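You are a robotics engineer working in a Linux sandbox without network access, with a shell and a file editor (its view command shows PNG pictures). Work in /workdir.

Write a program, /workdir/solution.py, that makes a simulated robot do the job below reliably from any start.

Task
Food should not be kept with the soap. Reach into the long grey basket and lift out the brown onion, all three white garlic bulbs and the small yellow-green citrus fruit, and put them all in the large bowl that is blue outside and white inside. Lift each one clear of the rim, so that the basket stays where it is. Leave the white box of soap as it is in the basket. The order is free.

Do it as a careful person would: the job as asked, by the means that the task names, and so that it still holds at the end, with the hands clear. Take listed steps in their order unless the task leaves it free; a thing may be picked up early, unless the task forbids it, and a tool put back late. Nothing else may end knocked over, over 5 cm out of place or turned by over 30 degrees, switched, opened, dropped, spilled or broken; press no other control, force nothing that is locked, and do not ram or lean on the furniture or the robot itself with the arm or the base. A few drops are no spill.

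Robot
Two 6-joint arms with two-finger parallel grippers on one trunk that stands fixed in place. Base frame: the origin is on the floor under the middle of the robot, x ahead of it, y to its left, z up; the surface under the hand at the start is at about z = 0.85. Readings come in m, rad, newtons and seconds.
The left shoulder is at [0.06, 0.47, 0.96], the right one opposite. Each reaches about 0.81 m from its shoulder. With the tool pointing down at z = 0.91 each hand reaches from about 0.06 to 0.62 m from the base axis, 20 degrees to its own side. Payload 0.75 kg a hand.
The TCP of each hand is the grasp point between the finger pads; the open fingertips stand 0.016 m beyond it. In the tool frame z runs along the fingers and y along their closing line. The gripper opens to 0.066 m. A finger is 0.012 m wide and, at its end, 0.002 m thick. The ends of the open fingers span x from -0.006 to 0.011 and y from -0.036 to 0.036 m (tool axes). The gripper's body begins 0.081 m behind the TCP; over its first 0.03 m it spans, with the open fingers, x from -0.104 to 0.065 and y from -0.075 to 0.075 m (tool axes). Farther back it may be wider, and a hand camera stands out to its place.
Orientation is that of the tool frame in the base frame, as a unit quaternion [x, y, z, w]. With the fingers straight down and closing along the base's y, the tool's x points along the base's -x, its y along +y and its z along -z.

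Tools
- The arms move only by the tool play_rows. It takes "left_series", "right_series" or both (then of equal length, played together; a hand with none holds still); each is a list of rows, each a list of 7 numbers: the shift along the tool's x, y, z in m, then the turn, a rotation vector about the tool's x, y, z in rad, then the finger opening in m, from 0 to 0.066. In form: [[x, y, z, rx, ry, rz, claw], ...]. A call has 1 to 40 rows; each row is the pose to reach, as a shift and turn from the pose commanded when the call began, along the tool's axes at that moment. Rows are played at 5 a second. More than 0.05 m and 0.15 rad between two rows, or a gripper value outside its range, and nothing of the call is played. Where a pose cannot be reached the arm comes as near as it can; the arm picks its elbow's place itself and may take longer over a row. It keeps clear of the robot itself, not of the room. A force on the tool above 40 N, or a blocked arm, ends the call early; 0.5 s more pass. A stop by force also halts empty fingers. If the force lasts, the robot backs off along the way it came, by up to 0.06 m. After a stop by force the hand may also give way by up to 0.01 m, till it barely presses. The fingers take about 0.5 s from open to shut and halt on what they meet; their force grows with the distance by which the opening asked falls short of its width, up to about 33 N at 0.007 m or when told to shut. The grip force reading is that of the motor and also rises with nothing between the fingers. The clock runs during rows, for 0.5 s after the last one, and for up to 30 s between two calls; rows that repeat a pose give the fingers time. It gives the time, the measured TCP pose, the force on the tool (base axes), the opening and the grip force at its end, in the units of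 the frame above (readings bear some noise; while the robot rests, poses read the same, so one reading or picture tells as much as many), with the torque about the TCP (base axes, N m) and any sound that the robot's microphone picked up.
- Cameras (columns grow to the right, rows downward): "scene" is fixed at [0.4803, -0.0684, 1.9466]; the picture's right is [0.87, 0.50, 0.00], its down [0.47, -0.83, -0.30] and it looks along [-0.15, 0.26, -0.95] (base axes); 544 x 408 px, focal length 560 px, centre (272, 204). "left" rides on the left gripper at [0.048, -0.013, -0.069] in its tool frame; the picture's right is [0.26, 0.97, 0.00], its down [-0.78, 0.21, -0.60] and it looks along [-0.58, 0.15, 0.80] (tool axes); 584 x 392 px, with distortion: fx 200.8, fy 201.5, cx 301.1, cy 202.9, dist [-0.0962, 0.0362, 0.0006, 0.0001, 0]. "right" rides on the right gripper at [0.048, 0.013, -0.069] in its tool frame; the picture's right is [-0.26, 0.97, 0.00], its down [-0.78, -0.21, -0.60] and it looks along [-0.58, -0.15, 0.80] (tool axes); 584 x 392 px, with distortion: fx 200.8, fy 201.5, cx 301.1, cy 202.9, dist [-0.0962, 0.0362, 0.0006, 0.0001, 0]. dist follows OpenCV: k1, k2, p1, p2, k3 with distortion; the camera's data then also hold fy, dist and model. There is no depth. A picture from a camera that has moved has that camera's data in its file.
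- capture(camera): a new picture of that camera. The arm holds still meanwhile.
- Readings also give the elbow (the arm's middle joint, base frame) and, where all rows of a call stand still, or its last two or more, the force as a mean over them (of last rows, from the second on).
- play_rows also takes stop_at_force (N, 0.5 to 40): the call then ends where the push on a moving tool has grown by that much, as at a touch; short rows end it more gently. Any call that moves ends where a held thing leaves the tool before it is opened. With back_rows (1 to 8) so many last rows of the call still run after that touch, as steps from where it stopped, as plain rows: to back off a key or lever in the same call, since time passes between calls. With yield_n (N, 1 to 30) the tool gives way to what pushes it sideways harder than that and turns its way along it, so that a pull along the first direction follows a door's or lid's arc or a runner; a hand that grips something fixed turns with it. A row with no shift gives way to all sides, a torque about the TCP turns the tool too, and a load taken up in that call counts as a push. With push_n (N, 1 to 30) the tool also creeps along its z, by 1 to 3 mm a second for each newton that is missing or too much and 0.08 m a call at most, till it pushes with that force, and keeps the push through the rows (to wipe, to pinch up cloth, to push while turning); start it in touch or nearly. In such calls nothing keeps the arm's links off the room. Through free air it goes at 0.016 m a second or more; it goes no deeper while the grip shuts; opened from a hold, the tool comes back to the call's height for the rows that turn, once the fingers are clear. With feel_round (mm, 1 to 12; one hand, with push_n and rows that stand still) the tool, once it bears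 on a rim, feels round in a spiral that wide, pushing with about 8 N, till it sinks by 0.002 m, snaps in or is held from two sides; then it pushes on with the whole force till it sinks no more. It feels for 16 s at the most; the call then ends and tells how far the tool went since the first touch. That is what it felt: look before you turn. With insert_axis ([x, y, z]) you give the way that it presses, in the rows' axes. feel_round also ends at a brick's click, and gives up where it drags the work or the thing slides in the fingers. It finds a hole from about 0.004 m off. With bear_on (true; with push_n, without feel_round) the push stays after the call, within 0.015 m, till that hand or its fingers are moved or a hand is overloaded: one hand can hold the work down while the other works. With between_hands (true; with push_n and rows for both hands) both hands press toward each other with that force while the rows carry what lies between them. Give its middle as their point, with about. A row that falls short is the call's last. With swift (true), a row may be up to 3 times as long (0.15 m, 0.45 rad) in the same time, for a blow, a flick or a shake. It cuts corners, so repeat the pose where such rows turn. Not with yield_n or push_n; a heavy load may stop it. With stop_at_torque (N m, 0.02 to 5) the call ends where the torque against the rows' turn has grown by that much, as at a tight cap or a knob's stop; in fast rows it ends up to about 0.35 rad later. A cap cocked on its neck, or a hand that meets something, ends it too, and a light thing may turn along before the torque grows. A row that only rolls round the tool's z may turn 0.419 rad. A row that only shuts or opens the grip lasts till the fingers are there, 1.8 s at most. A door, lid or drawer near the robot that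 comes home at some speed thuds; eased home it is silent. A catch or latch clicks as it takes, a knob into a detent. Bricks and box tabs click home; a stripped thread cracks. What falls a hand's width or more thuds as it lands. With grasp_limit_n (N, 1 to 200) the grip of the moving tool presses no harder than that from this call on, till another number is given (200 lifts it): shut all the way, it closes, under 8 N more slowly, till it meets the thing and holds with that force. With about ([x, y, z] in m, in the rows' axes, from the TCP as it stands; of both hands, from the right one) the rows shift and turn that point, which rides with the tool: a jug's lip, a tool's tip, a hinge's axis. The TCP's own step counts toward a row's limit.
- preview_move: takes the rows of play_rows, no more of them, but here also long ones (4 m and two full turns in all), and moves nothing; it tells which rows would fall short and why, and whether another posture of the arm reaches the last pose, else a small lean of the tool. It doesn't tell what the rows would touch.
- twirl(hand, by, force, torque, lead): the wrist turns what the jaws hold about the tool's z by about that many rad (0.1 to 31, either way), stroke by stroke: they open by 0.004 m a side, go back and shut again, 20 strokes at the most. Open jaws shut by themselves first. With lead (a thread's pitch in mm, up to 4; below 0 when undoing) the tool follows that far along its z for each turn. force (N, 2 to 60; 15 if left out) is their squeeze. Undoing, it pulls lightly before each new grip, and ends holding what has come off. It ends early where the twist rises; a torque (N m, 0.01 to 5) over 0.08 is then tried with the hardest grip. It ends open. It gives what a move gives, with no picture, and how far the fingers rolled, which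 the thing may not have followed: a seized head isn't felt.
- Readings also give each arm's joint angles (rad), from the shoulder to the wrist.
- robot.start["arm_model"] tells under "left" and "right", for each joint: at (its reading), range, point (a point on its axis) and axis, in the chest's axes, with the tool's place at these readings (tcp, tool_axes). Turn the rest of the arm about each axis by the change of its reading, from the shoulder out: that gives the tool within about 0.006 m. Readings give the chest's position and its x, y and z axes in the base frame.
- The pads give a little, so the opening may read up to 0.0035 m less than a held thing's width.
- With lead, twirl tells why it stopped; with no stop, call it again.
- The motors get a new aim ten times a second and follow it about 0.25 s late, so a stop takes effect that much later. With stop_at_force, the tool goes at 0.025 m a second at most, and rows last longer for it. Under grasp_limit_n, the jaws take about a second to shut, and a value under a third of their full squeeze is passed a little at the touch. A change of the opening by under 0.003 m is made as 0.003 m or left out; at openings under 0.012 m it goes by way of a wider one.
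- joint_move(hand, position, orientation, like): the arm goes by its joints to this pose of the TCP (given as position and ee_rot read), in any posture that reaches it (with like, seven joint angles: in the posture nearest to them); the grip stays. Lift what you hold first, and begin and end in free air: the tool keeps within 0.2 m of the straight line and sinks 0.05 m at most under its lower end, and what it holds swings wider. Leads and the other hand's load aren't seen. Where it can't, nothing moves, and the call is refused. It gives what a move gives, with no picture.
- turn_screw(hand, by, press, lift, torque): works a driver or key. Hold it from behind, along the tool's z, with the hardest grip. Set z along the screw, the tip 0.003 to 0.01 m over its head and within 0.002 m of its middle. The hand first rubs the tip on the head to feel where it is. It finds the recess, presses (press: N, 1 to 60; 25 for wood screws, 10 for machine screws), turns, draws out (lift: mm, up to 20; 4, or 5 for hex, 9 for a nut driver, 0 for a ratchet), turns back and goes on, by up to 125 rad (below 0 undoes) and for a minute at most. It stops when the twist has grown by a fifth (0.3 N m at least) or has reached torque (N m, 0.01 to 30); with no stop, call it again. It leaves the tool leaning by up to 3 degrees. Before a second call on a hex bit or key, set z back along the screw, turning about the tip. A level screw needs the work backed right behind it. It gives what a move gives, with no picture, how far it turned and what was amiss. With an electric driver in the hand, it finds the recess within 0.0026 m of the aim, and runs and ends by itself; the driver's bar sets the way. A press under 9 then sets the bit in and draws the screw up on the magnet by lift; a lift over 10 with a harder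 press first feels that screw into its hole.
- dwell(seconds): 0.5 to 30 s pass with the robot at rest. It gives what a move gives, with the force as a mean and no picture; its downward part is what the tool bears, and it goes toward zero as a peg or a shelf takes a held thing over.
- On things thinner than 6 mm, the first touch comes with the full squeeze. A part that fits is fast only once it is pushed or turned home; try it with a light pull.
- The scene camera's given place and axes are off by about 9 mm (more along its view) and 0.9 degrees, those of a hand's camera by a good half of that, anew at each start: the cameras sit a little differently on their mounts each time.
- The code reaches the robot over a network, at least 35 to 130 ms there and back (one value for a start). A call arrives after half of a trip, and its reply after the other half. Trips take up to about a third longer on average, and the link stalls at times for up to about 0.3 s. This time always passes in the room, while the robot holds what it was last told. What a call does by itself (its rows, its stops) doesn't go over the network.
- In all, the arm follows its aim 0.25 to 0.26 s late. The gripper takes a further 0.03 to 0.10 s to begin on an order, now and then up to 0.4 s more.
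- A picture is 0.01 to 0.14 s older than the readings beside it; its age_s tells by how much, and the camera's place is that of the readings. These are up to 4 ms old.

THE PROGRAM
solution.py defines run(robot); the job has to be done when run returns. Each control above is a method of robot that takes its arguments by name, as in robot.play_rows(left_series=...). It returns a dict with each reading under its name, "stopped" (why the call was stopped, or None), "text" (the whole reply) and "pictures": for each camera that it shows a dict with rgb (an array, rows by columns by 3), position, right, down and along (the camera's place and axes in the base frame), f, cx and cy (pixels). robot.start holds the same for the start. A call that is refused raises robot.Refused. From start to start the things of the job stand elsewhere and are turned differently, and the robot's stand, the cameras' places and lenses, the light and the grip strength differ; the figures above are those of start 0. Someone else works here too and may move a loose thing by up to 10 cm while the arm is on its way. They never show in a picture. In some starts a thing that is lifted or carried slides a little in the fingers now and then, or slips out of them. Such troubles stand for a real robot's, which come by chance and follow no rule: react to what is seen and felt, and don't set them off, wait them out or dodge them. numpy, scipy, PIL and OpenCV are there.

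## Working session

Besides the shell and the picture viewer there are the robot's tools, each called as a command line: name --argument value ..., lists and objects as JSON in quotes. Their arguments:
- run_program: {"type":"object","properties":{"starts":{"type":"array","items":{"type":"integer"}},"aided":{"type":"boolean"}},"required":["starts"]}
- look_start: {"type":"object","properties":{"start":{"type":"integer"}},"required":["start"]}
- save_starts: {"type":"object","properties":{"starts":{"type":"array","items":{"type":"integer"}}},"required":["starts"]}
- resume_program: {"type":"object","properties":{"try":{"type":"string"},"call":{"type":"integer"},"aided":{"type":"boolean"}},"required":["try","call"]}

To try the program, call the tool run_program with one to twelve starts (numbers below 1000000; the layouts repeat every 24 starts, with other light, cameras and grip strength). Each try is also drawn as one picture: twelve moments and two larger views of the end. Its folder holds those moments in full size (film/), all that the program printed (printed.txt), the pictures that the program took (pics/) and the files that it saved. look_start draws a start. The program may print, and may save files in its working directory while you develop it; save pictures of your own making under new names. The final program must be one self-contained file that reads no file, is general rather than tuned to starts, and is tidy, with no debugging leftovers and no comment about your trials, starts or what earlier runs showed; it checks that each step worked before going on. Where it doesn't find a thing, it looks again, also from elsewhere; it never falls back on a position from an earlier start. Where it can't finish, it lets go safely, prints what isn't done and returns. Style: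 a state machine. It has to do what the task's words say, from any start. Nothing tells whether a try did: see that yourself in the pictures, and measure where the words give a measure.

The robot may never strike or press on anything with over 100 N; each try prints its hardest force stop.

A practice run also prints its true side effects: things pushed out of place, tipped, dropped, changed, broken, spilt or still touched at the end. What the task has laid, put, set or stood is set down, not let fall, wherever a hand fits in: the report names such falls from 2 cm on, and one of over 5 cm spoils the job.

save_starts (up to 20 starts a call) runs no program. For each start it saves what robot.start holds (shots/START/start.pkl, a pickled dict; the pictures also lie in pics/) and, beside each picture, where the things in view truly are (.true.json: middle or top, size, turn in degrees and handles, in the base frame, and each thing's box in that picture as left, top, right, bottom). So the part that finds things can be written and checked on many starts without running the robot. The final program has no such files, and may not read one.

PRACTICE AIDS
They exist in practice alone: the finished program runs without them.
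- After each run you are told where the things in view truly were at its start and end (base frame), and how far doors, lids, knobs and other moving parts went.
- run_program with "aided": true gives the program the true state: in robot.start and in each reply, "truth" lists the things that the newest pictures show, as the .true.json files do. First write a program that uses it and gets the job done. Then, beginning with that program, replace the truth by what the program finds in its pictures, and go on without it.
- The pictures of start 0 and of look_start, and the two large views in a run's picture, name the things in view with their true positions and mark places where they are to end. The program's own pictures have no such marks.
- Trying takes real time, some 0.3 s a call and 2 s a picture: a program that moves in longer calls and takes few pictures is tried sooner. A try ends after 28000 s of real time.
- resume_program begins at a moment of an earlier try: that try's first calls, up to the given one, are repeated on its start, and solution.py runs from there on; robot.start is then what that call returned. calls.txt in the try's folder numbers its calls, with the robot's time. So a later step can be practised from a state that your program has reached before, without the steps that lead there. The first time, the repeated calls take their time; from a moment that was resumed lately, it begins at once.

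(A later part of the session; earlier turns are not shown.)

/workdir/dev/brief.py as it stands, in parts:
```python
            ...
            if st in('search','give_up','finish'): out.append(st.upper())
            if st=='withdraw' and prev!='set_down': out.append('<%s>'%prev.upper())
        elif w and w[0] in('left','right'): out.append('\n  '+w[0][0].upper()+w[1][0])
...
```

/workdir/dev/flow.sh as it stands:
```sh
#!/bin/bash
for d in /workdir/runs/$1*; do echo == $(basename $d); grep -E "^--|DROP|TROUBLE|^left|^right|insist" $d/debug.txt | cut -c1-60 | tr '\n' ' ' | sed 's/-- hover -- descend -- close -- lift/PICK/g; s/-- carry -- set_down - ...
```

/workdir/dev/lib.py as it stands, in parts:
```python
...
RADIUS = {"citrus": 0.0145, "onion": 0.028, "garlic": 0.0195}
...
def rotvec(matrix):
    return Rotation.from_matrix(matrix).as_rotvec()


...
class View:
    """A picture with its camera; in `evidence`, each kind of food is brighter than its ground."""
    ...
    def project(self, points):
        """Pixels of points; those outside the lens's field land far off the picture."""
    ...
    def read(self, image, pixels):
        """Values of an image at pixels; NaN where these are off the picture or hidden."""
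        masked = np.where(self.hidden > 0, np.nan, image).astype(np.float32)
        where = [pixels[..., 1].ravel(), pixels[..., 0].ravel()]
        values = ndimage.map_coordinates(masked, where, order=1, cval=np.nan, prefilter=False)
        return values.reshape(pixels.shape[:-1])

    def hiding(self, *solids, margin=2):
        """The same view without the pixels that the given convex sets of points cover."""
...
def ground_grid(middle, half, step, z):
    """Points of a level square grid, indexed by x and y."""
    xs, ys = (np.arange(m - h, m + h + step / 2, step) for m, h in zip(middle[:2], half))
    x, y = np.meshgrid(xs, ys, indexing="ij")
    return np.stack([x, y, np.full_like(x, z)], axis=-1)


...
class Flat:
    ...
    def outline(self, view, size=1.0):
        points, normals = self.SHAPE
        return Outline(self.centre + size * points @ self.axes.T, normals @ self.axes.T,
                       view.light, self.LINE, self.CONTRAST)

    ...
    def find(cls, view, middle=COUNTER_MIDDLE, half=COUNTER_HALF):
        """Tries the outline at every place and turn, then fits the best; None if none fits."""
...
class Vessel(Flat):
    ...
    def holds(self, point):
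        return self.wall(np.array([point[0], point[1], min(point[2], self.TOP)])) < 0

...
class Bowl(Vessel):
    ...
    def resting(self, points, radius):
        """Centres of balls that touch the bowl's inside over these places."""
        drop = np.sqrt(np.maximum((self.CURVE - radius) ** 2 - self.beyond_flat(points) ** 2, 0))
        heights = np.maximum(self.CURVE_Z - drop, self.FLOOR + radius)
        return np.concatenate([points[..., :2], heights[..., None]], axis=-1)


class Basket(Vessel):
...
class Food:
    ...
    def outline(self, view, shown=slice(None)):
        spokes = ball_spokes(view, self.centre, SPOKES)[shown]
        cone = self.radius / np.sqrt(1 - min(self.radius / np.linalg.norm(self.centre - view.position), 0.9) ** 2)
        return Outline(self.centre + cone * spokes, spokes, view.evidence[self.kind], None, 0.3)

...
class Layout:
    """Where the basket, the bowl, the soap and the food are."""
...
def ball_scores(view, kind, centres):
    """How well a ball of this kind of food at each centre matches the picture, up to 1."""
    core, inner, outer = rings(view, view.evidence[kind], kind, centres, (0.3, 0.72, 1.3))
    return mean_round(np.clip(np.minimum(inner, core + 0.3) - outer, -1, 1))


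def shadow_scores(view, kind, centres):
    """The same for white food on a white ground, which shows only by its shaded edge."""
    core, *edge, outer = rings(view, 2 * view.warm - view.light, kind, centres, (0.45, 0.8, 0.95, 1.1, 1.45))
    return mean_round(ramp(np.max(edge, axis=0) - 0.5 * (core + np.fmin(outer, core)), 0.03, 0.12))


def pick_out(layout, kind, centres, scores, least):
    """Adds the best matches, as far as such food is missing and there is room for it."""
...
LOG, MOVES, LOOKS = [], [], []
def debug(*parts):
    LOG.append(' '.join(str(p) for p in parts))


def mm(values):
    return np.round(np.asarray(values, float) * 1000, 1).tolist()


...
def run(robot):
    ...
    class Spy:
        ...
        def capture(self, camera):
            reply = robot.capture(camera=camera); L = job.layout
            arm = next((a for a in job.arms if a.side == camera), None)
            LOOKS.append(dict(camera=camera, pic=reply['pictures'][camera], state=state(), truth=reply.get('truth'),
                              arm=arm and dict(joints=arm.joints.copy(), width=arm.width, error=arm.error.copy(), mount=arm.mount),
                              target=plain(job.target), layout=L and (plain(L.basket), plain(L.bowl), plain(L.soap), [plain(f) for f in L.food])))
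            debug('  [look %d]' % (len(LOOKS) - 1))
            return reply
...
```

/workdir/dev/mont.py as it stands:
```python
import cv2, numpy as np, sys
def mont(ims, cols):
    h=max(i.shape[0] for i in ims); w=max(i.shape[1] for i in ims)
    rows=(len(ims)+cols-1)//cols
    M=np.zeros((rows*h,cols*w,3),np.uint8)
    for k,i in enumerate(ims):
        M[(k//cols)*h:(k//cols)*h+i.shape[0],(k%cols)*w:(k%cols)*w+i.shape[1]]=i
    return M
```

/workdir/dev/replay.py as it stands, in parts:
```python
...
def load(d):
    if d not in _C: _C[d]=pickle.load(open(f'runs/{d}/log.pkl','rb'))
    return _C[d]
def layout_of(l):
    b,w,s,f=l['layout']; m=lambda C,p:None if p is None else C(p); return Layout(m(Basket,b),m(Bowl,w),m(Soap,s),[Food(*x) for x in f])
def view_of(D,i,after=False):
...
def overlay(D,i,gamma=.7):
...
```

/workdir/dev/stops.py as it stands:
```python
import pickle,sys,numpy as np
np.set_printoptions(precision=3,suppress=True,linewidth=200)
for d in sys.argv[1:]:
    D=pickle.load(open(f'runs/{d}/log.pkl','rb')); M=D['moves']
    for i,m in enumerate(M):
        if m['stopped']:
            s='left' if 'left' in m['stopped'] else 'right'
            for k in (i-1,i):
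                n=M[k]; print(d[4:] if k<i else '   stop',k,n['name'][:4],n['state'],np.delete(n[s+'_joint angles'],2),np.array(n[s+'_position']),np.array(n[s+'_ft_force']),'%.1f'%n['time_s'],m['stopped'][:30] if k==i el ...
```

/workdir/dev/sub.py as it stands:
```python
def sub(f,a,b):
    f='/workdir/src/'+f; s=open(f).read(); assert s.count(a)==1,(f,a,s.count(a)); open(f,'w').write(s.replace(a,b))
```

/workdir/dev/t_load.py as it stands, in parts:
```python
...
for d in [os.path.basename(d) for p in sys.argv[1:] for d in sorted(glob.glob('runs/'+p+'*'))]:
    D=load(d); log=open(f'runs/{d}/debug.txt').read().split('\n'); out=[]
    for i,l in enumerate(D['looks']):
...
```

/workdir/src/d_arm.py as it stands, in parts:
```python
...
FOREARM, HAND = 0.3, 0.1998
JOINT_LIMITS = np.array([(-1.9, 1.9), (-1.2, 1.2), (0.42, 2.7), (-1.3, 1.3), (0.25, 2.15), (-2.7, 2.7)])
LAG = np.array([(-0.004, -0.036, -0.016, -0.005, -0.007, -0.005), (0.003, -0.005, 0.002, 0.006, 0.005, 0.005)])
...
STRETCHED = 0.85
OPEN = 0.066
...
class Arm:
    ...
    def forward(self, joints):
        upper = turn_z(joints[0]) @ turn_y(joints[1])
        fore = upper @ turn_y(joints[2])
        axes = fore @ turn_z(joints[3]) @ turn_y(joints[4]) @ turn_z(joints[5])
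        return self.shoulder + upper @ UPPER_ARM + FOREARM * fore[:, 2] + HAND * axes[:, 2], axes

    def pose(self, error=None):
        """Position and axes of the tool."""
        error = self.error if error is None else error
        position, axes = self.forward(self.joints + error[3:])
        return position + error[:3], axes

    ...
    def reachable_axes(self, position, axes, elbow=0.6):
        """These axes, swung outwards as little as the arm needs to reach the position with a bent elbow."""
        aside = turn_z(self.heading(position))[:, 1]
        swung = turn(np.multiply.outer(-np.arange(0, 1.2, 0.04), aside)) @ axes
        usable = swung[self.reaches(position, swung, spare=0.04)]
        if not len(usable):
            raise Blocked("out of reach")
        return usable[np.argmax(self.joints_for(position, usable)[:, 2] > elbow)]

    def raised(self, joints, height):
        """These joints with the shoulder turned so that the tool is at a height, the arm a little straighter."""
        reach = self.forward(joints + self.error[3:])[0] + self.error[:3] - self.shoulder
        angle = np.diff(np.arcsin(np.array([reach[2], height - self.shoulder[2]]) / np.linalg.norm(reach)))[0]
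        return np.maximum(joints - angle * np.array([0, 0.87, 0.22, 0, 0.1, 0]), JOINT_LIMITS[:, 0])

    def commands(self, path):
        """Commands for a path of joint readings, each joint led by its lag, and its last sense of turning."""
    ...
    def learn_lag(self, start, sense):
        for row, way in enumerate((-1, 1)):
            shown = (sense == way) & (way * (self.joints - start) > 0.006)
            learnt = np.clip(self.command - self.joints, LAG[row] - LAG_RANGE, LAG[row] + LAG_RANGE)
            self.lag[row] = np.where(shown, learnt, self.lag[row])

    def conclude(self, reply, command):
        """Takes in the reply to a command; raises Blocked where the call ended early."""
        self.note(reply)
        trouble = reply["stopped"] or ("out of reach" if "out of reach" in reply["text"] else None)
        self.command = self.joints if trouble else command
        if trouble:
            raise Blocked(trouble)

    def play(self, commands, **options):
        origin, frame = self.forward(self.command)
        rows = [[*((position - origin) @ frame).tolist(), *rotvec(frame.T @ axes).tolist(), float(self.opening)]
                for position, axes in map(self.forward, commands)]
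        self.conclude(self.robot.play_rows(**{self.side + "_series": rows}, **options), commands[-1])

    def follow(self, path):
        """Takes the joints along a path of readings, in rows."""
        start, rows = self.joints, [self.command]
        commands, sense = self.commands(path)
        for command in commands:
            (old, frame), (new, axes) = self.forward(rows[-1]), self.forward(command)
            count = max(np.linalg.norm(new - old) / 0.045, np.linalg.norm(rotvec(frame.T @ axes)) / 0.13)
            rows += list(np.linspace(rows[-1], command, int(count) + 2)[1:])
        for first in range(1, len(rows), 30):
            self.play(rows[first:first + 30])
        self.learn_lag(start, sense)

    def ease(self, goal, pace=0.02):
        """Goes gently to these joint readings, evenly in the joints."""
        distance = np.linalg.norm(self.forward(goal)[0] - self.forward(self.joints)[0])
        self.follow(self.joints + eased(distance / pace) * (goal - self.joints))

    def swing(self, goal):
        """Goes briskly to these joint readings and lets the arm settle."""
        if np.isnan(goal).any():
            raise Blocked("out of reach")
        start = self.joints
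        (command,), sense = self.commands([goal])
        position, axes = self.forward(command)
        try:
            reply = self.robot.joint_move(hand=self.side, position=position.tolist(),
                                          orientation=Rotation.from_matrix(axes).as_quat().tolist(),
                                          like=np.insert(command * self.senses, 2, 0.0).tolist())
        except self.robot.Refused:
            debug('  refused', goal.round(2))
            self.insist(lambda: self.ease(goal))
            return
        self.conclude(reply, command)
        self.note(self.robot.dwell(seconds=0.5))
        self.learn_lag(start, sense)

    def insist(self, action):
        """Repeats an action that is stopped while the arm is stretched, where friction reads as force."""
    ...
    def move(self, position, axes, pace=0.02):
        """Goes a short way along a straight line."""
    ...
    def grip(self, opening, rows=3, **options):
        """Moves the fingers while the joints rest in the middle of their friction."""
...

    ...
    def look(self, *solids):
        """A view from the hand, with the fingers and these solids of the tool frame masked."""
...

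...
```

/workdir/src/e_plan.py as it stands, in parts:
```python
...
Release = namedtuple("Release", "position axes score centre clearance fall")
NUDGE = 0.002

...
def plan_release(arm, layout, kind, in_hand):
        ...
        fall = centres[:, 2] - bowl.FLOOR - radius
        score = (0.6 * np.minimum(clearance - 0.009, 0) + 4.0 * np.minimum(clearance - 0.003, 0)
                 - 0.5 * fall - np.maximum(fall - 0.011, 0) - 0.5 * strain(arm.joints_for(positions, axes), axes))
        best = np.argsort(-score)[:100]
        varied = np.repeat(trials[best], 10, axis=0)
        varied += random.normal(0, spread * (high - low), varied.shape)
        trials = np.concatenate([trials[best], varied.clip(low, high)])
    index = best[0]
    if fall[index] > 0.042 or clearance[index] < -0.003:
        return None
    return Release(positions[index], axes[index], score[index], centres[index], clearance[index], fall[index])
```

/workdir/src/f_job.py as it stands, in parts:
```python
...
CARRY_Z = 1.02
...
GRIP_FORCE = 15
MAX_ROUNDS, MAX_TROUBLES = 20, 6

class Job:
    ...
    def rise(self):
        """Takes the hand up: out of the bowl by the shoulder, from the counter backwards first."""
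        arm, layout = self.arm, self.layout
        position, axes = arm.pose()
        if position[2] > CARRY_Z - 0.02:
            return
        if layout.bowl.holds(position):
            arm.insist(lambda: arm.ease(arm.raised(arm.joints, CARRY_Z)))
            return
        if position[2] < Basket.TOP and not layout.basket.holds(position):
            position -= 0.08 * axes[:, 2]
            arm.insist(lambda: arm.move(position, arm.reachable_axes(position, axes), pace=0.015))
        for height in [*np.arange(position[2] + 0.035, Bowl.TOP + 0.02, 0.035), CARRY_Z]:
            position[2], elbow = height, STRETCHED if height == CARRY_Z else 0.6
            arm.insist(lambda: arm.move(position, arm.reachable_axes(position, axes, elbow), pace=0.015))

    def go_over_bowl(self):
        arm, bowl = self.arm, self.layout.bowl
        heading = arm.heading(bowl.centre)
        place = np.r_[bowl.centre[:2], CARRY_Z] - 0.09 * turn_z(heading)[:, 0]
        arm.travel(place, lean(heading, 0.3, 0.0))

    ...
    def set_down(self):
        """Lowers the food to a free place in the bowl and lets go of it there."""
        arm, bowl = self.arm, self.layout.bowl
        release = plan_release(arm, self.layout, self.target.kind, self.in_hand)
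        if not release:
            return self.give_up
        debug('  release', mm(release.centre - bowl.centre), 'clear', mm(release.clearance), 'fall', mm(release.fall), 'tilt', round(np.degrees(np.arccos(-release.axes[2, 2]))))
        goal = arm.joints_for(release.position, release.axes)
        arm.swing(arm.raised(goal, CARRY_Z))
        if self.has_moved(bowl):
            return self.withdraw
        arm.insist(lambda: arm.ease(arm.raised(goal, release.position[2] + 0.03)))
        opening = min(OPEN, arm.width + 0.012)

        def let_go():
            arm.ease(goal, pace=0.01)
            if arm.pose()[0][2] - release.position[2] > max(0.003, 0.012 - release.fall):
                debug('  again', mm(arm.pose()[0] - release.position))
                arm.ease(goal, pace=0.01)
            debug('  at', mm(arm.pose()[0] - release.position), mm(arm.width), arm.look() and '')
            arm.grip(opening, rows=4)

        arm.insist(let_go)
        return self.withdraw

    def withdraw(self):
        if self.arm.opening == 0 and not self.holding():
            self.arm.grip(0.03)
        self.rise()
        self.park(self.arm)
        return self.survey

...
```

```bash
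cd /workdir && python3 - <<'E'
import sys; sys.path.insert(0,'dev')
from sub import sub
sub('d_arm.py','(0.42, 2.7)','(0.49, 2.7)')
sub('d_arm.py','np.arange(0, 1.2, 0.04)','np.arange(0, 1.2, 0.005)')
sub('d_arm.py','''        except self.robot.Refused:
            debug('  refused', goal.round(2))''','''        except self.robot.Refused:
            debug('  refused', start.round(2), goal.round(2), __import__('sys').exc_info()[1])''')
s=open('src/d_arm.py').read()
a=s.index('    def play(self, commands'); b=s.index('    def ease(self')
s=s[:a]+'''    def play(self, commands, **options):
        """Plays joint commands as rows, with more rows between those that lie far apart."""
        steps = [self.command]
        for command in commands:
            (old, frame), (new, axes) = self.forward(steps[-1]), self.forward(command)
            count = max(np.linalg.norm(new - old) / 0.045, np.linalg.norm(rotvec(frame.T @ axes)) / 0.13)
            steps += list(np.linspace(steps[-1], command, int(count) + 2)[1:])
        for first in range(1, len(steps), 30):
            part, (origin, frame) = steps[first:first + 30], self.forward(self.command)
            rows = [np.r_[(position - origin) @ frame, rotvec(frame.T @ axes), self.opening].tolist()
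                    for position, axes in map(self.forward, part)]
            self.conclude(self.robot.play_rows(**{self.side + "_series": rows}, **options), part[-1])

    def follow(self, path):
        """Takes the joints along a path of readings."""
        start, (commands, sense) = self.joints, self.commands(path)
        self.play(commands)
        self.learn_lag(start, sense)

'''+s[b:]
open('src/d_arm.py','w').write(s)
s=open('src/f_job.py').read()
a=s.index('        if position[2] < Basket.TOP and not'); b=s.index('    def go_over_bowl')
s=s[:a]+'''        if position[2] < Basket.TOP and not layout.basket.holds(position):
            position -= 0.08 * axes[:, 2]
            arm.insist(lambda: arm.move(position, arm.reachable_axes(position, axes), pace=0.015))
        elbow = min(arm.joints[2] - 0.02, STRETCHED)
        for height in [*np.arange(position[2] + 0.035, Bowl.TOP + 0.02, 0.035), CARRY_Z]:
            position[2] = height
            arm.insist(lambda: arm.move(position, arm.reachable_axes(position, axes, elbow), pace=0.015))

'''+s[b:]
a=s.index('        arm.insist(lambda: arm.ease(arm.raised(goal, release'); b=s.index('    def withdraw')
s=s[:a]+'''        arm.ease(arm.raised(goal, release.position[2] + 0.03))
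        for _ in range(2):
            arm.ease(goal, pace=0.01)
            fall = release.fall + arm.pose()[0][2] - release.position[2]
            debug('  at', mm(arm.pose()[0] - release.position), mm(arm.width), arm.look() and '')
            if fall < max(release.fall + 0.003, 0.012):
                break
        return self.let_go if fall < MAX_FALL else self.withdraw

    def let_go(self):
        arm = self.arm
        opening = min(OPEN, arm.width + 0.012)
        arm.insist(lambda: arm.grip(opening, rows=4))
        return self.withdraw

'''+s[b:]
s=s.replace('in the bowl and lets go of it there."""','in the bowl."""').replace('MAX_ROUNDS, MAX_TROUBLES = 20, 6','MAX_ROUNDS, MAX_TROUBLES = 24, 10')
open('src/f_job.py','w').write(s)
sub('e_plan.py','fall[index] > 0.042','fall[index] > MAX_FALL - 0.002')
sub('e_plan.py','NUDGE = 0.002','NUDGE, MAX_FALL = 0.002, 0.042')
E
sed -i "s/if st=='withdraw' and prev!='set_down'/if st=='withdraw' and prev not in('let_go',)/" dev/brief.py; sed -i 's/s\/-- carry -- set_down -- withdraw\/PUT/s\/-- carry -- set_down -- let_go -- withdraw\/PUT/' dev/flow.sh
./build.sh; python3 dev/t_plan.py "range(24)" 02341 | cut -c1-170 | grep -E "^(4|7|11|12|14|15|18|20|22) |NONE"
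```

```text
4 cL c9 t5 e0.9/c9 f1 t43 | gL c9 t0 e1.4/c8 f9 t56 | gL c8 t5 e1.5/c8 f4 t38 | gL c4 t15 e1.5/c5 f1 t37 | oL c12 t22 e0.9/c8 f15 t58 7s
7 cL c13 t10 e0.9/c5 f3 t50 | gL c7 t0 e1.3/c3 f9 t45 | gL c8 t5 e1.4/c3 f8 t58 | gL c6 t15 e1.4/c3 f14 t56 | oL c12 t22 e0.8/c3 f23 t49 6s
11 cL c12 t10 e0.9/c3 f16 t56 | gL c8 t0 e1.2/c3 f18 t56 | gL c9 t5 e1.4/c4 f24 t58 | gL c4 t15 e1.3/c9 f30 t61 | oL c13 t15 e0.7/c3 f27 t51 4s
12 cL c7 t0 e1.3/c3 f18 t56 | gL c8 t0 e1.7/c3 f22 t56 | gL c9 t5 e1.8/c3 f23 t59 | gL c4 t15 e1.7/c10 f30 t60 | oL c8 t10 e1.1/c3 f27 t50 4s
14 cL c7 t0 e0.9/c3 f17 t56 | gL c13 t5 e1.5/c4 f19 t57 | gL c9 t5 e1.6/c3 f22 t59 | gL c5 t22 e1.4/c4 f28 t49 | oL c8 t10 e0.8/c3 f27 t54 4s
15 cL c11 t10 e0.9/c5 f2 t49 | gL c8 t0 e1.1/c3 f8 t43 | gL c10 t5 e1.3/c5 f10 t57 | gL c4 t15 e1.3/c3 f10 t51 | oL c13 t22 e0.9/c6 f21 t64 4s
18 cR c7 t0 e1.3/c6 f4 t54 | gL c7 t0 e1.3/c7 f8 t47 | gL c8 t5 e1.4/c3 f10 t53 | gL c4 t15 e1.4/c3 f11 t59 | oR c7 t5 e1.5/c3 f11 t48 7s
20 cL c9 t5 e0.9/c9 f1 t42 | gL c9 t0 e1.4/c8 f6 t54 | gL c8 t5 e1.5/c8 f1 t33 | gL c4 t15 e1.5/c9 f7 t37 | oR c7 t5 e1.4/c3 f8 t53 8s
22 cR c7 t0 e1.5/c4 f14 t53 | gL c13 t5 e1.2/c6 f11 t52 | gL c7 t5 e1.1/c3 f16 t60 | gL c7 t15 e1.2/c3 f18 t53 | oR c10 t10 e1.7/c4 f20 t52 7s
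```

run_program --starts '[132,135,134,156,159,164]'

```text
start 132: the program ran to its end; ended at 200 s after 162 calls; force stops 6, the hardest at 40 N; side effects: none; picture: runs/022_start132/film.png
truly, at the start (base frame, m): onion middle [0.407, 0.053, 0.88], turned -93.0 degrees; serving bowl top [0.665, 0.038, 0.858], turned -101.0 degrees; garlic bulb middle [0.38, 0.28, 0.869], turned 1.0 degrees; garlic bulb middle [0.372, 0.209, 0.87], turned -92.0 degrees; garlic bulb middle [0.431, 0.238, 0.871], turned -40.0 degrees; calamansi middle [0.423, 0.12, 0.867], turned -90.0 degrees; grey basket middle [0.401, 0.15, 0.885], turned -90.0 degrees; laundry soap box middle [0.366, 0.11, 0.884], turned -90.0 degrees
truly, at the end (base frame, m): onion middle [0.661, 0.079, 0.88], turned -105.0 degrees; serving bowl top [0.665, 0.038, 0.858], turned -101.0 degrees; garlic bulb middle [0.661, -0.01, 0.875], turned -132.0 degrees; garlic bulb middle [0.709, 0.04, 0.875], turned -84.0 degrees; garlic bulb middle [0.663, 0.034, 0.877], turned -60.0 degrees; calamansi middle [0.691, 0.008, 0.871], turned -50.0 degrees; grey basket middle [0.401, 0.15, 0.885], turned -90.0 degrees; laundry soap box middle [0.366, 0.11, 0.884], turned -90.0 degrees
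withdraw: stopped (left hand): the force on the tool passed its limit at 40 N (the readings are from after the stop); the commanded pose is now the measured one
withdraw: stopped (left hand): the force on the tool passed its limit at 40 N (the readings are from after the stop); the commanded pose is now the measured one
Done: the onion, the three garlic bulbs and the citrus fruit are in the bowl.

start 135: the program ran to its end; ended at 219 s after 197 calls; force stops 5, the hardest at 40 N; side effects: none; picture: runs/022_start135/film.png
truly, at the start (base frame, m): onion middle [0.484, 0.003, 0.88], turned -93.0 degrees; serving bowl top [0.719, 0.167, 0.858], turned -91.0 degrees; garlic bulb middle [0.457, 0.23, 0.869], turned 1.0 degrees; garlic bulb middle [0.449, 0.159, 0.87], turned -92.0 degrees; garlic bulb middle [0.508, 0.188, 0.871], turned -40.0 degrees; calamansi middle [0.5, 0.07, 0.867], turned -90.0 degrees; grey basket middle [0.478, 0.1, 0.885], turned -90.0 degrees; laundry soap box middle [0.443, 0.06, 0.884], turned -90.0 degrees
truly, at the end (base frame, m): onion middle [0.721, 0.124, 0.888], turned -117.0 degrees; serving bowl top [0.719, 0.167, 0.858], turned -91.0 degrees; garlic bulb middle [0.731, 0.207, 0.874], turned 153.0 degrees; garlic bulb middle [0.73, 0.168, 0.875], turned -102.0 degrees; garlic bulb middle [0.766, 0.172, 0.877], turned 8.0 degrees; calamansi middle [0.755, 0.14, 0.871], turned -105.0 degrees; grey basket middle [0.478, 0.1, 0.885], turned -90.0 degrees
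truly, parts that move: food waste caddy lid turns from 0 (shut) to 108 (open) degrees: -0 at the start, -0 to -0 on the way, -0 at the end; food waste caddy handle turns from -94 (shut) to 94 (open) degrees: -94 at the start, -94 to -94 on the way, -94 at the end; right pan cupboard door turns from 0 (shut) to 90 (open) degrees: 0 at the start, 0 to 0 on the way, 0 at the end; left pan cupboard door turns from 0 (shut) to 90 (open) degrees: 0 at the start, 0 to 0 on the way, 0 at the end
Not done; not seen in the bowl: garlic

start 134: the program ran to its end; ended at 198 s after 155 calls; force stops 0; side effects: none; picture: runs/022_start134/film.png
truly, at the start (base frame, m): onion middle [0.436, 0.012, 0.88], turned -93.0 degrees; serving bowl top [0.679, 0.061, 0.858], turned 18.0 degrees; garlic bulb middle [0.409, 0.239, 0.869], turned 1.0 degrees; garlic bulb middle [0.401, 0.168, 0.87], turned -92.0 degrees; garlic bulb middle [0.46, 0.197, 0.871], turned -40.0 degrees; calamansi middle [0.452, 0.079, 0.867], turned -90.0 degrees; grey basket middle [0.43, 0.109, 0.885], turned -90.0 degrees; laundry soap box middle [0.395, 0.069, 0.884], turned -90.0 degrees
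truly, at the end (base frame, m): onion middle [0.647, 0.07, 0.878], turned 74.0 degrees; serving bowl top [0.679, 0.061, 0.858], turned 18.0 degrees; garlic bulb middle [0.674, 0.018, 0.876], turned -85.0 degrees; garlic bulb middle [0.712, 0.031, 0.875], turned -125.0 degrees; garlic bulb middle [0.723, 0.07, 0.877], turned -44.0 degrees; calamansi middle [0.681, 0.106, 0.872], turned -75.0 degrees; grey basket middle [0.43, 0.109, 0.885], turned -90.0 degrees
truly, parts that move: right pan cupboard door turns from 0 (shut) to 90 (open) degrees: 0 at the start, 0 to 0 on the way, 0 at the end; left pan cupboard door turns from 0 (shut) to 90 (open) degrees: 0 at the start, 0 to 0 on the way, 0 at the end
Done: the onion, the three garlic bulbs and the citrus fruit are in the bowl.

start 156: the program ran to its end; ended at 191 s after 157 calls; force stops 0; side effects: none; picture: runs/022_start156/film.png
truly, at the start (base frame, m): onion middle [0.407, 0.053, 0.88], turned -93.0 degrees; serving bowl top [0.665, 0.038, 0.858], turned -101.0 degrees; garlic bulb middle [0.38, 0.28, 0.869], turned 1.0 degrees; garlic bulb middle [0.372, 0.209, 0.87], turned -92.0 degrees; garlic bulb middle [0.431, 0.238, 0.871], turned -40.0 degrees; calamansi middle [0.423, 0.12, 0.867], turned -90.0 degrees; grey basket middle [0.401, 0.15, 0.885], turned -90.0 degrees; laundry soap box middle [0.366, 0.11, 0.884], turned -90.0 degrees
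truly, at the end (base frame, m): onion middle [0.657, 0.087, 0.884], turned -151.0 degrees; serving bowl top [0.665, 0.038, 0.858], turned -101.0 degrees; garlic bulb middle [0.636, 0.034, 0.874], turned 99.0 degrees; garlic bulb middle [0.695, 0.005, 0.875], turned -137.0 degrees; garlic bulb middle [0.711, 0.046, 0.878], turned -51.0 degrees; calamansi middle [0.677, 0.038, 0.871], turned -134.0 degrees; grey basket middle [0.401, 0.15, 0.885], turned -90.0 degrees; laundry soap box middle [0.364, 0.112, 0.884], turned -92.0 degrees
Done: the onion, the three garlic bulbs and the citrus fruit are in the bowl.

start 159: the program ran to its end; ended at 192 s after 160 calls; force stops 6, the hardest at 40 N; side effects: none; picture: runs/022_start159/film.png
truly, at the start (base frame, m): onion middle [0.484, 0.003, 0.88], turned -93.0 degrees; serving bowl top [0.719, 0.167, 0.858], turned -91.0 degrees; garlic bulb middle [0.457, 0.23, 0.869], turned 1.0 degrees; garlic bulb middle [0.449, 0.159, 0.87], turned -92.0 degrees; garlic bulb middle [0.508, 0.188, 0.871], turned -40.0 degrees; calamansi middle [0.5, 0.07, 0.867], turned -90.0 degrees; grey basket middle [0.478, 0.1, 0.885], turned -90.0 degrees; laundry soap box middle [0.443, 0.06, 0.884], turned -90.0 degrees
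truly, at the end (base frame, m): onion middle [0.713, 0.171, 0.887], turned -114.0 degrees; serving bowl top [0.719, 0.167, 0.858], turned -91.0 degrees; garlic bulb middle [0.751, 0.197, 0.879], turned -106.0 degrees; garlic bulb middle [0.758, 0.165, 0.874], turned -103.0 degrees; garlic bulb middle [0.714, 0.128, 0.878], turned -74.0 degrees; calamansi middle [0.749, 0.132, 0.871], turned -86.0 degrees; grey basket middle [0.479, 0.098, 0.885], turned -90.0 degrees
truly, parts that move: food waste caddy lid turns from 0 (shut) to 108 (open) degrees: -0 at the start, -0 to -0 on the way, -0 at the end; food waste caddy handle turns from -94 (shut) to 94 (open) degrees: -94 at the start, -94 to -94 on the way, -94 at the end; right pan cupboard door turns from 0 (shut) to 90 (open) degrees: 0 at the start, 0 to 0 on the way, 0 at the end; left pan cupboard door turns from 0 (shut) to 90 (open) degrees: 0 at the start, 0 to 0 on the way, 0 at the end
Done: the onion, the three garlic bulbs and the citrus fruit are in the bowl.

start 164: the program ran to its end; ended at 196 s after 161 calls; force stops 0; side effects: none; picture: runs/022_start164/film.png
truly, at the start (base frame, m): onion middle [0.336, -0.088, 0.88], turned -93.0 degrees; serving bowl top [0.583, 0.008, 0.858], turned -104.0 degrees; garlic bulb middle [0.309, 0.139, 0.869], turned 1.0 degrees; garlic bulb middle [0.301, 0.068, 0.87], turned -92.0 degrees; garlic bulb middle [0.36, 0.097, 0.871], turned -40.0 degrees; calamansi middle [0.352, -0.021, 0.867], turned -90.0 degrees; grey basket middle [0.33, 0.009, 0.885], turned -90.0 degrees; laundry soap box middle [0.295, -0.031, 0.884], turned -90.0 degrees; serving bowl middle [0.583, 0.008, 0.9], turned -104.0 degrees
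truly, at the end (base frame, m): onion middle [0.589, 0.045, 0.885], turned -153.0 degrees; serving bowl top [0.583, 0.008, 0.858], turned -105.0 degrees; garlic bulb middle [0.632, -0.021, 0.88], turned 61.0 degrees; garlic bulb middle [0.614, 0.006, 0.875], turned -113.0 degrees; garlic bulb middle [0.566, -0.024, 0.875], turned -54.0 degrees; calamansi middle [0.6, -0.024, 0.871], turned -105.0 degrees; grey basket middle [0.33, 0.009, 0.885], turned -90.0 degrees
truly, parts that move: right pan cupboard door turns from 0 (shut) to 90 (open) degrees: 0 at the start, 0 to 0 on the way, 0 at the end
Done: the onion, the three garlic bulbs and the citrus fruit are in the bowl.
```

```bash
cd /workdir && python3 dev/brief.py 022; grep -h refused runs/022*/debug.txt; python3 dev/stops.py $(cd runs; ls -d 022*) | cut -c1-120
```

```text
022_start132 
  Lc cal.91 a.73/14 a.90/3 m1,0,-0 m1,0,2 m0,1,-0 w27 a.88/3 c3 f13 t54 at2,2,3,27 at-0,1,-4,27 INSIST INSIST INSIST 
  Lg a.86/6 m1,-0,-0 m1,-0,1 m2,1,-2 w39 a.89/6 c4 f17 t56 at2,2,-1,39 
  Lg a.84/6 m0,-0,-0 m1,1,0 m0,1,2 w40 a.87/5 c3 f19 t48 at-0,-1,4,40 at-0,-0,-3,40 INSIST TROUBLE(stopped force on tool passed its limit) <WITHDRAW> TROUBLE(stopped force on tool passed its limit) <WITHDRAW> 
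  Lg a.96/8 m-2,2,-5 m-1,0,-4 m-0,0,-1 w40 a.89/8 c3 f22 t57 at0,1,1,40 
  Lo a.97/2 m3,-2,-11 m1,2,2 w56 a.90/3 c3 f21 t52 at0,2,-8,56 FINISH
022_start134 
  Lc cal.90 a.91/7 a.85/2 m1,2,8 m0,0,3 m-0,-0,0 w27 a.87/2 c4 f17 t55 at-1,-1,-1,27 
  Lg a.87/3 m0,-0,-1 m1,-1,-0 m2,-0,0 w39 a.90/4 c3 f16 t58 at-0,0,-2,39 
  Lg a.82/3 m2,0,0 m1,1,1 m-1,-0,1 w41 a.92/3 c3 f21 t58 at0,2,-5,41 
  Lg a.88/6 m-0,2,-10 m1,-0,1 m1,1,2 w40 a.93/6 c3 f23 t51 at-1,-1,-2,40 
  Lo a.91/7 m2,-0,-3 m-1,-2,8 m-2,-0,1 w55 REFUSED a.99/6 c6 f25 t52 at-2,-0,-3,55 FINISH
022_start135 
  Lc cal.89 a.89/3 a.83/5 m1,2,-1 m-1,1,-1 m-0,-0,-0 w27 a.91/4 c6 f8 t51 at-0,0,-3,27 INSIST 
  Lg a.85/3 m-0,0,1 m1,-0,-0 m2,-0,0 w40 a.95/3 c3 f5 t46 at-2,0,-6,40 INSIST INSIST 
  Lg a.78/3 m0,1,1 m0,0,-3 m-0,0,4 w41 a.98/3 c4 f17 t60 at0,2,4,41 at2,1,3,41 INSIST 
  Lg a.81/3 m2,-2,-12 m2,0,-0 m1,-0,3 w41 a.91/3 c3 f15 t53 at-1,0,-3,41 INSIST 
  Lo a.89/4 m2,-0,1 m-2,-2,-0 w55 a.93/4 c3 f16 t59 at-0,-0,-0,55 SEARCH a.99/2 a.00/2 a.00/3 a.98/1 a.96/3 a.98/11 a.97/3 a.89/10 GIVE_UP
022_start156 
  Lc cal.86 a.85/12 a.75/5 m-0,-0,1 m1,1,5 m1,1,-0 w28 a.94/3 c3 f13 t55 at-1,0,-8,27 
  Lg a.84/2 m2,-1,0 m2,-0,1 m1,1,0 w39 a.97/2 c3 f14 t56 at-1,2,-2,39 
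  Lg a.71/3 m0,1,2 m1,2,1 m-2,1,2 w41 a.92/3 c3 f20 t57 at1,0,7,41 at0,-1,-4,41 
  Lg a.88/6 m0,-1,-4 m1,-0,-3 m-2,-1,-0 w41 a.96/7 c4 f24 t48 at-2,0,-2,41 
  Lo a.78/2 m1,-5,-13 m-2,0,1 m-0,-1,2 w56 a.93/2 c3 f20 t49 at-0,-0,-2,56 FINISH
022_start159 
  Lc cal.89 a.00/18 a.78/11 m-2,-1,-6 m-2,-1,-3 m-1,1,-2 w28 a.92/5 c6 f4 t51 at-2,0,-7,27 
  Lg a.76/4 m2,2,-1 m-0,-2,-0 m1,1,1 w39 a.94/2 c5 f8 t47 at0,-1,8,39 at-0,-1,2,39 INSIST INSIST 
  Lg a.80/2 m0,2,2 m-1,2,2 m-0,2,5 w41 a.90/2 c3 f12 t45 at-1,-1,-10,41 INSIST INSIST INSIST 
  Lg a.91/4 m-1,2,-10 m-1,-0,2 m1,-1,2 w40 a.91/5 c3 f12 t47 at-4,1,-2,37 INSIST 
  Lo a.89/1 m2,1,7 m-2,-1,-2 w55 a.89/2 c3 f18 t41 at-1,-1,3,55 FINISH
022_start164 
  Lc cal.96 a.95/5 a.80/6 m-1,1,-8 m-2,-1,-6 m-0,-0,4 w28 a.91/5 c9 f1 t45 at0,-1,-0,28 
  Lg a.83/4 m-1,-0,0 m0,-1,0 m1,-0,-0 w40 a.91/3 c9 f1 t33 at1,-0,1,39 
  Lg a.78/3 m0,1,1 m-0,-0,-0 m-0,0,2 w40 a.91/2 c5 f1 t36 at-2,0,1,40 
  Lg a.87/4 m1,-2,-8 m0,0,-5 m-1,1,2 w41 a.92/2 c9 f10 t54 at-0,-1,-0,41 
  Ro cal.99 a.78/7 a.90/7 m-2,-0,5 m-0,-1,3 w55 a.83/8 c7 f2 t48 at-1,1,0,54 FINISH
  refused [-0.91  0.6   0.86  0.04  1.26  2.61] [-0.61  0.77  0.6   0.05  1.22 -0.01] it found no way there; nothing moved
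start132 20 play let_go [ 0.639  1.133  0.532 -0.033  0.476  0.312] [0.675 0.017 0.898] [ 5.  -4.6 -1.5] 43.5 
   stop 21 play withdraw [ 0.639  1.108  0.536 -0.037  0.469  0.314] [0.676 0.016 0.916] [-2.9  2.3  3.5] 44.7 stopped i
start132 21 play withdraw [ 0.639  1.108  0.536 -0.037  0.469  0.314] [0.676 0.016 0.916] [-2.9  2.3  3.5] 44.7 
   stop 22 play withdraw [ 0.639  1.08   0.559 -0.035  0.45   0.314] [0.676 0.016 0.93 ] [-19.1  14.9   1.3] 46.0 stoppe
start132 22 play withdraw [ 0.639  1.08   0.559 -0.035  0.45   0.314] [0.676 0.016 0.93 ] [-19.1  14.9   1.3] 46.0 
   stop 23 play withdraw [ 0.639  1.04   0.511 -0.04   0.463  0.318] [0.68  0.015 0.98 ] [10.4 -5.8  4.6] 47.6 stopped i
start132 56 play let_go [0.616 1.1   0.529 0.075 0.614 0.003] [0.668 0.03  0.903] [ 23.1 -15.8  -0.8] 119.0 
   stop 57 play withdraw [0.616 1.079 0.532 0.075 0.607 0.003] [0.669 0.029 0.917] [-28.1  19.7  -0.8] 120.3 stopped in 
start132 58 play withdraw [0.618 0.948 0.487 0.059 0.59  0.017] [0.672 0.027 1.041] [ 29.4 -19.7   2.5] 122.7 
   stop 59 join withdraw [0.62  0.923 0.508 0.059 0.579 0.016] [0.669 0.028 1.051] [-24.8  17.6  -5.2] 123.5 stopped (le
start132 59 join withdraw [0.62  0.923 0.508 0.059 0.579 0.016] [0.669 0.028 1.051] [-24.8  17.6  -5.2] 123.5 
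   stop 60 join withdraw [0.597 0.86  0.606 0.045 0.665 0.021] [0.664 0.053 1.035] [-23.2  14.1  -6.2] 124.7 stopped (le
start135 19 play let_go [ 0.449  1.133  0.531 -0.033  0.588  0.271] [0.738 0.147 0.881] [ 27.5 -12.    0.4] 39.2 
   stop 20 play withdraw [ 0.449  1.117  0.538 -0.035  0.579  0.271] [0.739 0.147 0.89 ] [-3.6  2.7  1.9] 40.2 stopped i
start135 36 play let_go [ 0.447  1.101  0.539 -0.113  0.719  0.157] [0.729 0.166 0.881] [-26.   13.8  -2.4] 73.7 
   stop 37 play withdraw [ 0.447  1.087  0.546 -0.113  0.705  0.157] [0.73  0.165 0.889] [15.9 -7.1  2.8] 74.8 stopped i
start135 37 play withdraw [ 0.447  1.087  0.546 -0.113  0.705  0.157] [0.73  0.165 0.889] [15.9 -7.1  2.8] 74.8 
   stop 38 play withdraw [ 0.447  1.047  0.55  -0.117  0.703  0.157] [0.732 0.165 0.917] [-8.8  5.1  3.1] 76.0 stopped i
start135 55 play let_go [ 0.421  1.147  0.532 -0.098  0.429  0.08 ] [0.764 0.164 0.895] [ 25.5 -13.3  -0.5] 110.6 
   stop 56 play withdraw [ 0.421  1.133  0.543 -0.099  0.421  0.079] [0.764 0.164 0.902] [-5.4  2.8  1.2] 111.6 stopped 
start135 72 play let_go [ 0.473  1.119  0.515 -0.634  0.754  0.314] [0.75  0.207 0.9  ] [15.  -6.   0.6] 145.4 
   stop 73 play withdraw [ 0.473  1.098  0.529 -0.646  0.735  0.328] [0.752 0.206 0.912] [-2.5  0.7  2.8] 146.5 stopped 
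start159 36 play let_go [ 0.449  1.101  0.504 -0.12   0.712  0.124] [0.735 0.163 0.898] [-12.5   7.1  -3. ] 77.7 
   stop 37 play withdraw [ 0.45   0.988  0.466 -0.12   0.691  0.126] [0.741 0.158 1.003] [-9.5  5.1 -0.2] 79.7 stopped i
start159 37 play withdraw [ 0.45   0.988  0.466 -0.12   0.691  0.126] [0.741 0.158 1.003] [-9.5  5.1 -0.2] 79.7 
   stop 38 play withdraw [ 0.45   0.962  0.501 -0.12   0.681  0.127] [0.739 0.159 1.008] [-16.5   8.7  -1.8] 80.8 stoppe
start159 54 play let_go [0.452 1.112 0.494 0.058 0.763 0.309] [0.718 0.142 0.886] [-20.7   9.9  -2.8] 114.7 
   stop 55 play withdraw [0.45  1.073 0.489 0.059 0.761 0.305] [0.721 0.141 0.918] [-15.5   7.    1.2] 116.0 stopped in 
start159 55 play withdraw [0.45  1.073 0.489 0.059 0.761 0.305] [0.721 0.141 0.918] [-15.5   7.    1.2] 116.0 
   stop 56 play withdraw [0.45  0.997 0.492 0.056 0.745 0.305] [0.723 0.14  0.975] [-5.5  3.2  1. ] 117.7 stopped in row
start159 56 play withdraw [0.45  0.997 0.492 0.056 0.745 0.305] [0.723 0.14  0.975] [-5.5  3.2  1. ] 117.7 
   stop 57 play withdraw [0.45  0.963 0.492 0.054 0.74  0.307] [0.723 0.141 0.999] [-21.1   9.2  -2.6] 119.0 stopped in 
start159 73 play let_go [ 0.469  1.061  0.578 -0.384  0.754  0.243] [0.732 0.186 0.898] [-16.2   9.8  -3.2] 153.6 
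   stop 74 play withdraw [ 0.469  0.93   0.546 -0.379  0.744  0.246] [0.736 0.183 1.009] [-17.8  10.5  -1.5] 155.5 stopp
```

```bash
cd /workdir && tail -42 runs/022_start135/debug.txt | head -16; cat dev/t_inbowl.py; python3 - <<'E'
import sys; sys.path.insert(0,'dev')
from replay import *
D=load('022_start135'); idx=[i for i,l in enumerate(D['looks']) if l['state'] in('survey','search')][-17:]
ims=[]
for i in [idx[0]]+idx[2:9:2]+idx[12:13]:
    l=D['looks'][i]; im=overlay(D,i,1.0); a,v=view_of(D,i,True); L=layout_of(D['looks'][idx[2]]); p=np.round(v.project(L.bowl.centre-[0,0,.07])).astype(int)
    im=np.pad(im,((80,80),(80,80),(0,0)))[p[1]:p[1]+160,p[0]:p[0]+160]; ims.append(cv2.resize(im,None,fx=3,fy=3,interpolation=cv2.INTER_CUBIC))
cv2.imwrite('view/a.png',mont(ims,3))
E
```

```text
  [look 39]
  anchor 0.93 0.39 [4.4, -2.0, -0.6] [-0.1 -0.   0. ]
-- set_down
  release [10.3, -49.9, -46.6] clear 3.1 fall 16.4 tilt 59
  [look 40]
  moved? [0.0, -0.1, 0.0] 1.00 1.00
  [look 41]
  at [-0.4, -0.1, -0.3] 55.4 
-- let_go
-- withdraw
-- survey
  [look 42]
   citrus [757.3, 132.2, 874.5] 0.62
   onion [724.9, 111.6, 890.5] 0.95
   garlic [731.5, 159.9, 877.5] 1.00
   garlic [735.8, 194.7, 878.3] 1.00
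from replay import *
KIND={'onion':'onion','garlic bulb':'garlic','calamansi':'citrus'}
def cases(d):
    D=load(d); prev=None
    for i,l in enumerate(D['looks']):
        if l['camera']=='scene' and l['state']=='survey' and l['truth']:
            T=l['truth']; b=[o for o in T if o['name']=='serving bowl' and 'top' in o]
            if not b: continue
            inside=[(KIND[o['name']],np.array(o['centre'])-[*b[0]['top'][:2],0]) for o in T if o['name'] in KIND and np.linalg.norm(np.subtract(o['centre'],b[0]['top'])[:2])<.11]
            if inside: yield i,l,inside
if __name__=='__main__':
  ims=[]
  for d in sys.argv[1:]:
    out=[]; bowl=None
    for i,l,inside in cases(d):
        v=View(l['pic']); bowl=Bowl.find(v); L=Layout(bowl=bowl); lib.LOG.clear(); find_in_bowl(L,v)
        sc=[x.split()[-1] for x in lib.LOG]; r=[]
        left=list(inside)
        for f,s in zip(L.food,sc):
            e=[np.linalg.norm((f.centre-bowl.centre-c)[:2]) if k==f.kind else 9 for k,c in left] or [9]
            if min(e)<.015: left.pop(int(np.argmin(e))); r.append('%s%s/%.0f'%(f.kind[0],s,min(e)*1e3))
            else: r.append('FALSE%s%s'%(f.kind[0],s))
        r+=['MISS'+k[0] for k,c in left]; out.append('%d:'%i+' '.join(r))
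        if left or len(inside)==5:
            c=v.project(bowl.centre-[0,0,.08]).astype(int); im=cv2.resize(np.asarray(l['pic']['rgb'])[c[1]-50:c[1]+50,c[0]-50:c[0]+50,::-1],(300,300),interpolation=cv2.INTER_CUBIC)
            for f in L.food:
                for p in v.project(f.outline(v).points[::3]): cv2.circle(im,tuple(((p-c+50.5)*3).astype(int)),1,(0,0,255),-1)
            ims.append(im)
    print(d[4:],' | '.join(out))
  if ims: cv2.imwrite('view/a.png',mont(ims[:15],5))
```

View /workdir/view/a.png

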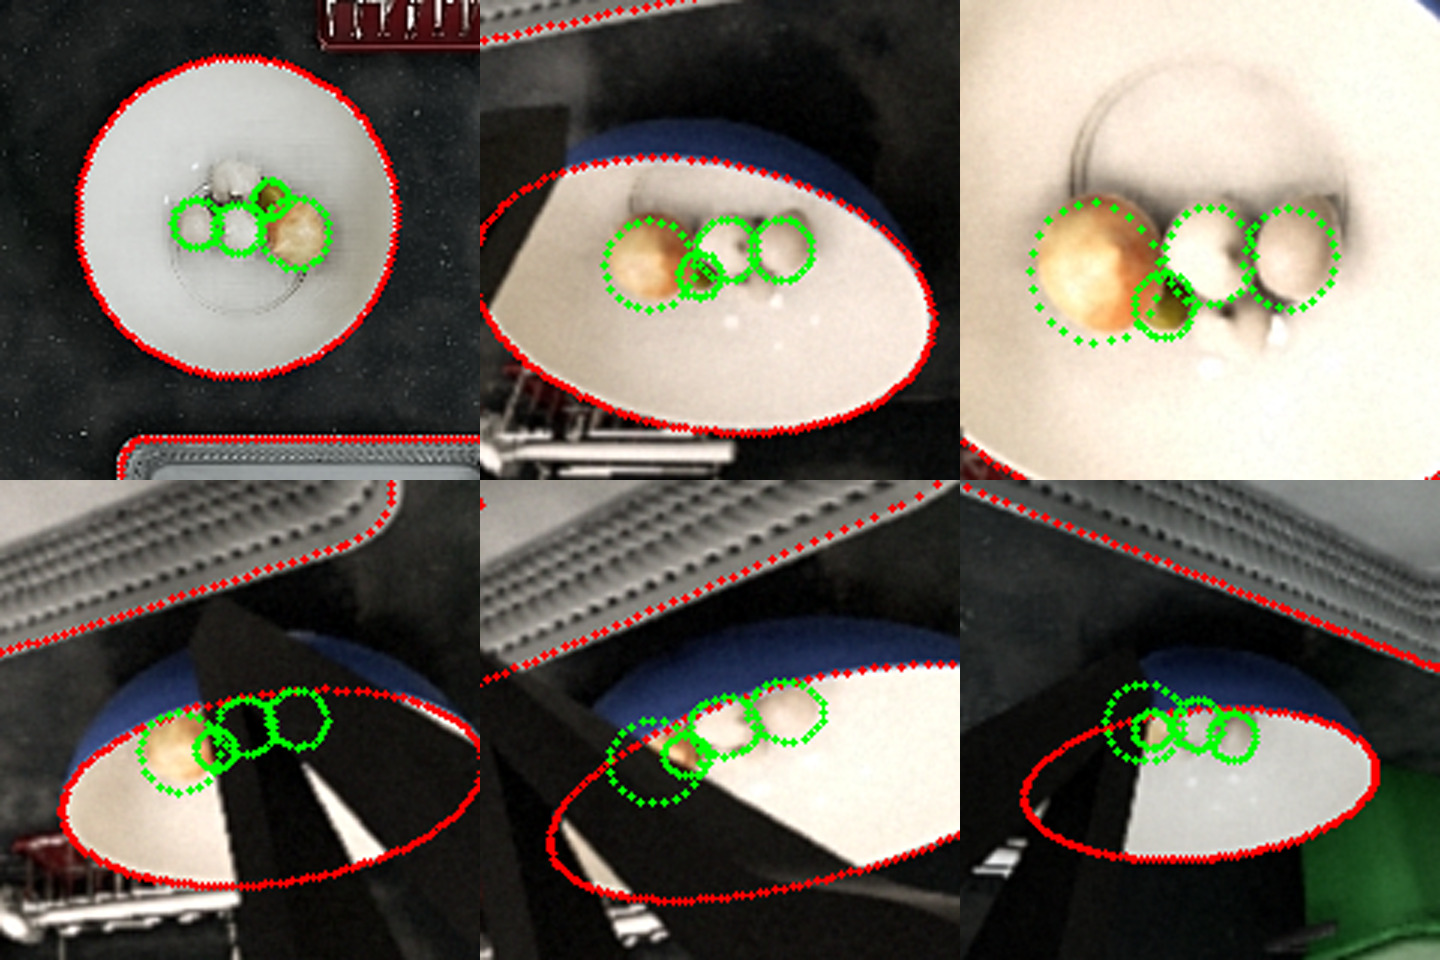

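```bash
cd /workdir && cat > dev/t_garlic.py <<'E'
import sys,glob,os; sys.path.insert(0,'dev')
from replay import *
from multiprocessing import Pool
def one(d):
    D=load(d); out=[]; log=open(f'runs/{d}/debug.txt').read().split('\n')
    if any('DROPPED' in x for x in log): return []
    for i,l in enumerate(D['looks']):
        if l['state']!='survey' or i==0: continue
        n=log.index('  [look %d]'%i); kind=None; cnt=Counter()
        for x in log[:n]:
            w=x.split()
            if w and w[0] in('left','right'): kind=w[1]
            if x.startswith('  release'): last=kind
            if x.startswith('  at') and last: cnt[last]+=1; last=None
        v=View(l['pic']); B=Bowl.find(v)
        if not B: continue
        L=Layout(bowl=B); places=ground_grid(B.centre,(.07,.07),.002,0).reshape(-1,3); places=places[np.linalg.norm(places[:,:2]-B.centre[:2],axis=1)<.07]
        lib.LOG.clear(); other=[]
        for k in('citrus','onion'):
            c=B.resting(places,RADIUS[k]); s=ball_scores(v,k,c); other.append((k,cnt[k],s.max()))
            if cnt[k]: pick_out(L,k,c,s,.0)
        v=v.hiding(*(f.outline(v).points for f in L.food),margin=1); c=B.resting(places,RADIUS['garlic']); lib.LOG.clear()
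        pick_out(L,'garlic',c,shadow_scores(v,'garlic',c),-.5); sc=[float(x.split()[-1]) for x in lib.LOG]
        out.append((d,i,sc[:cnt['garlic']],sc[cnt['garlic']:][:1],other))
    return out
if __name__=='__main__':
    ds=[os.path.basename(d) for p in sys.argv[1:] for d in sorted(glob.glob('runs/'+p+'*'))]
    with Pool(4) as p: R=[x for o in p.map(one,ds) for x in o]
    T=sorted((s,r[0][4:],r[1]) for r in R for s in r[2]); F=sorted((s,r[0][4:],r[1]) for r in R for s in r[3])
    print(len(T),T[:8]); print(len(F),F[-8:])
    for k in('citrus','onion'):
        print(k,np.round(sorted(o[2] for r in R for o in r[4] if o[0]==k and o[1])[:6],2),np.round(sorted(o[2] for r in R for o in r[4] if o[0]==k and not o[1])[-6:],2))
E
python3 dev/t_garlic.py 015 016 020 021 022
```

```text
236 [(0.77, 'start135', 42), (0.88, 'start135', 27), (0.9, 'start135', 35), (0.92, 'start100', 26), (0.92, 'start103', 41), (0.92, 'start134', 34), (0.92, 'start135', 43), (0.92, 'start4', 42)]
107 [(0.7, 'start13', 28), (0.72, 'start13', 38), (0.73, 'start13', 36), (0.73, 'start22', 28), (0.74, 'start18', 20), (0.79, 'start104', 26), (0.79, 'start13', 47), (0.79, 'start132', 26)]
citrus [0.61 0.62 0.62 0.65 0.69 0.74] [0. 0. 0. 0. 0. 0.]
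onion [0.86 0.87 0.93 0.94 0.95 0.95] [0.15 0.15 0.16 0.16 0.17 0.2 ]
```

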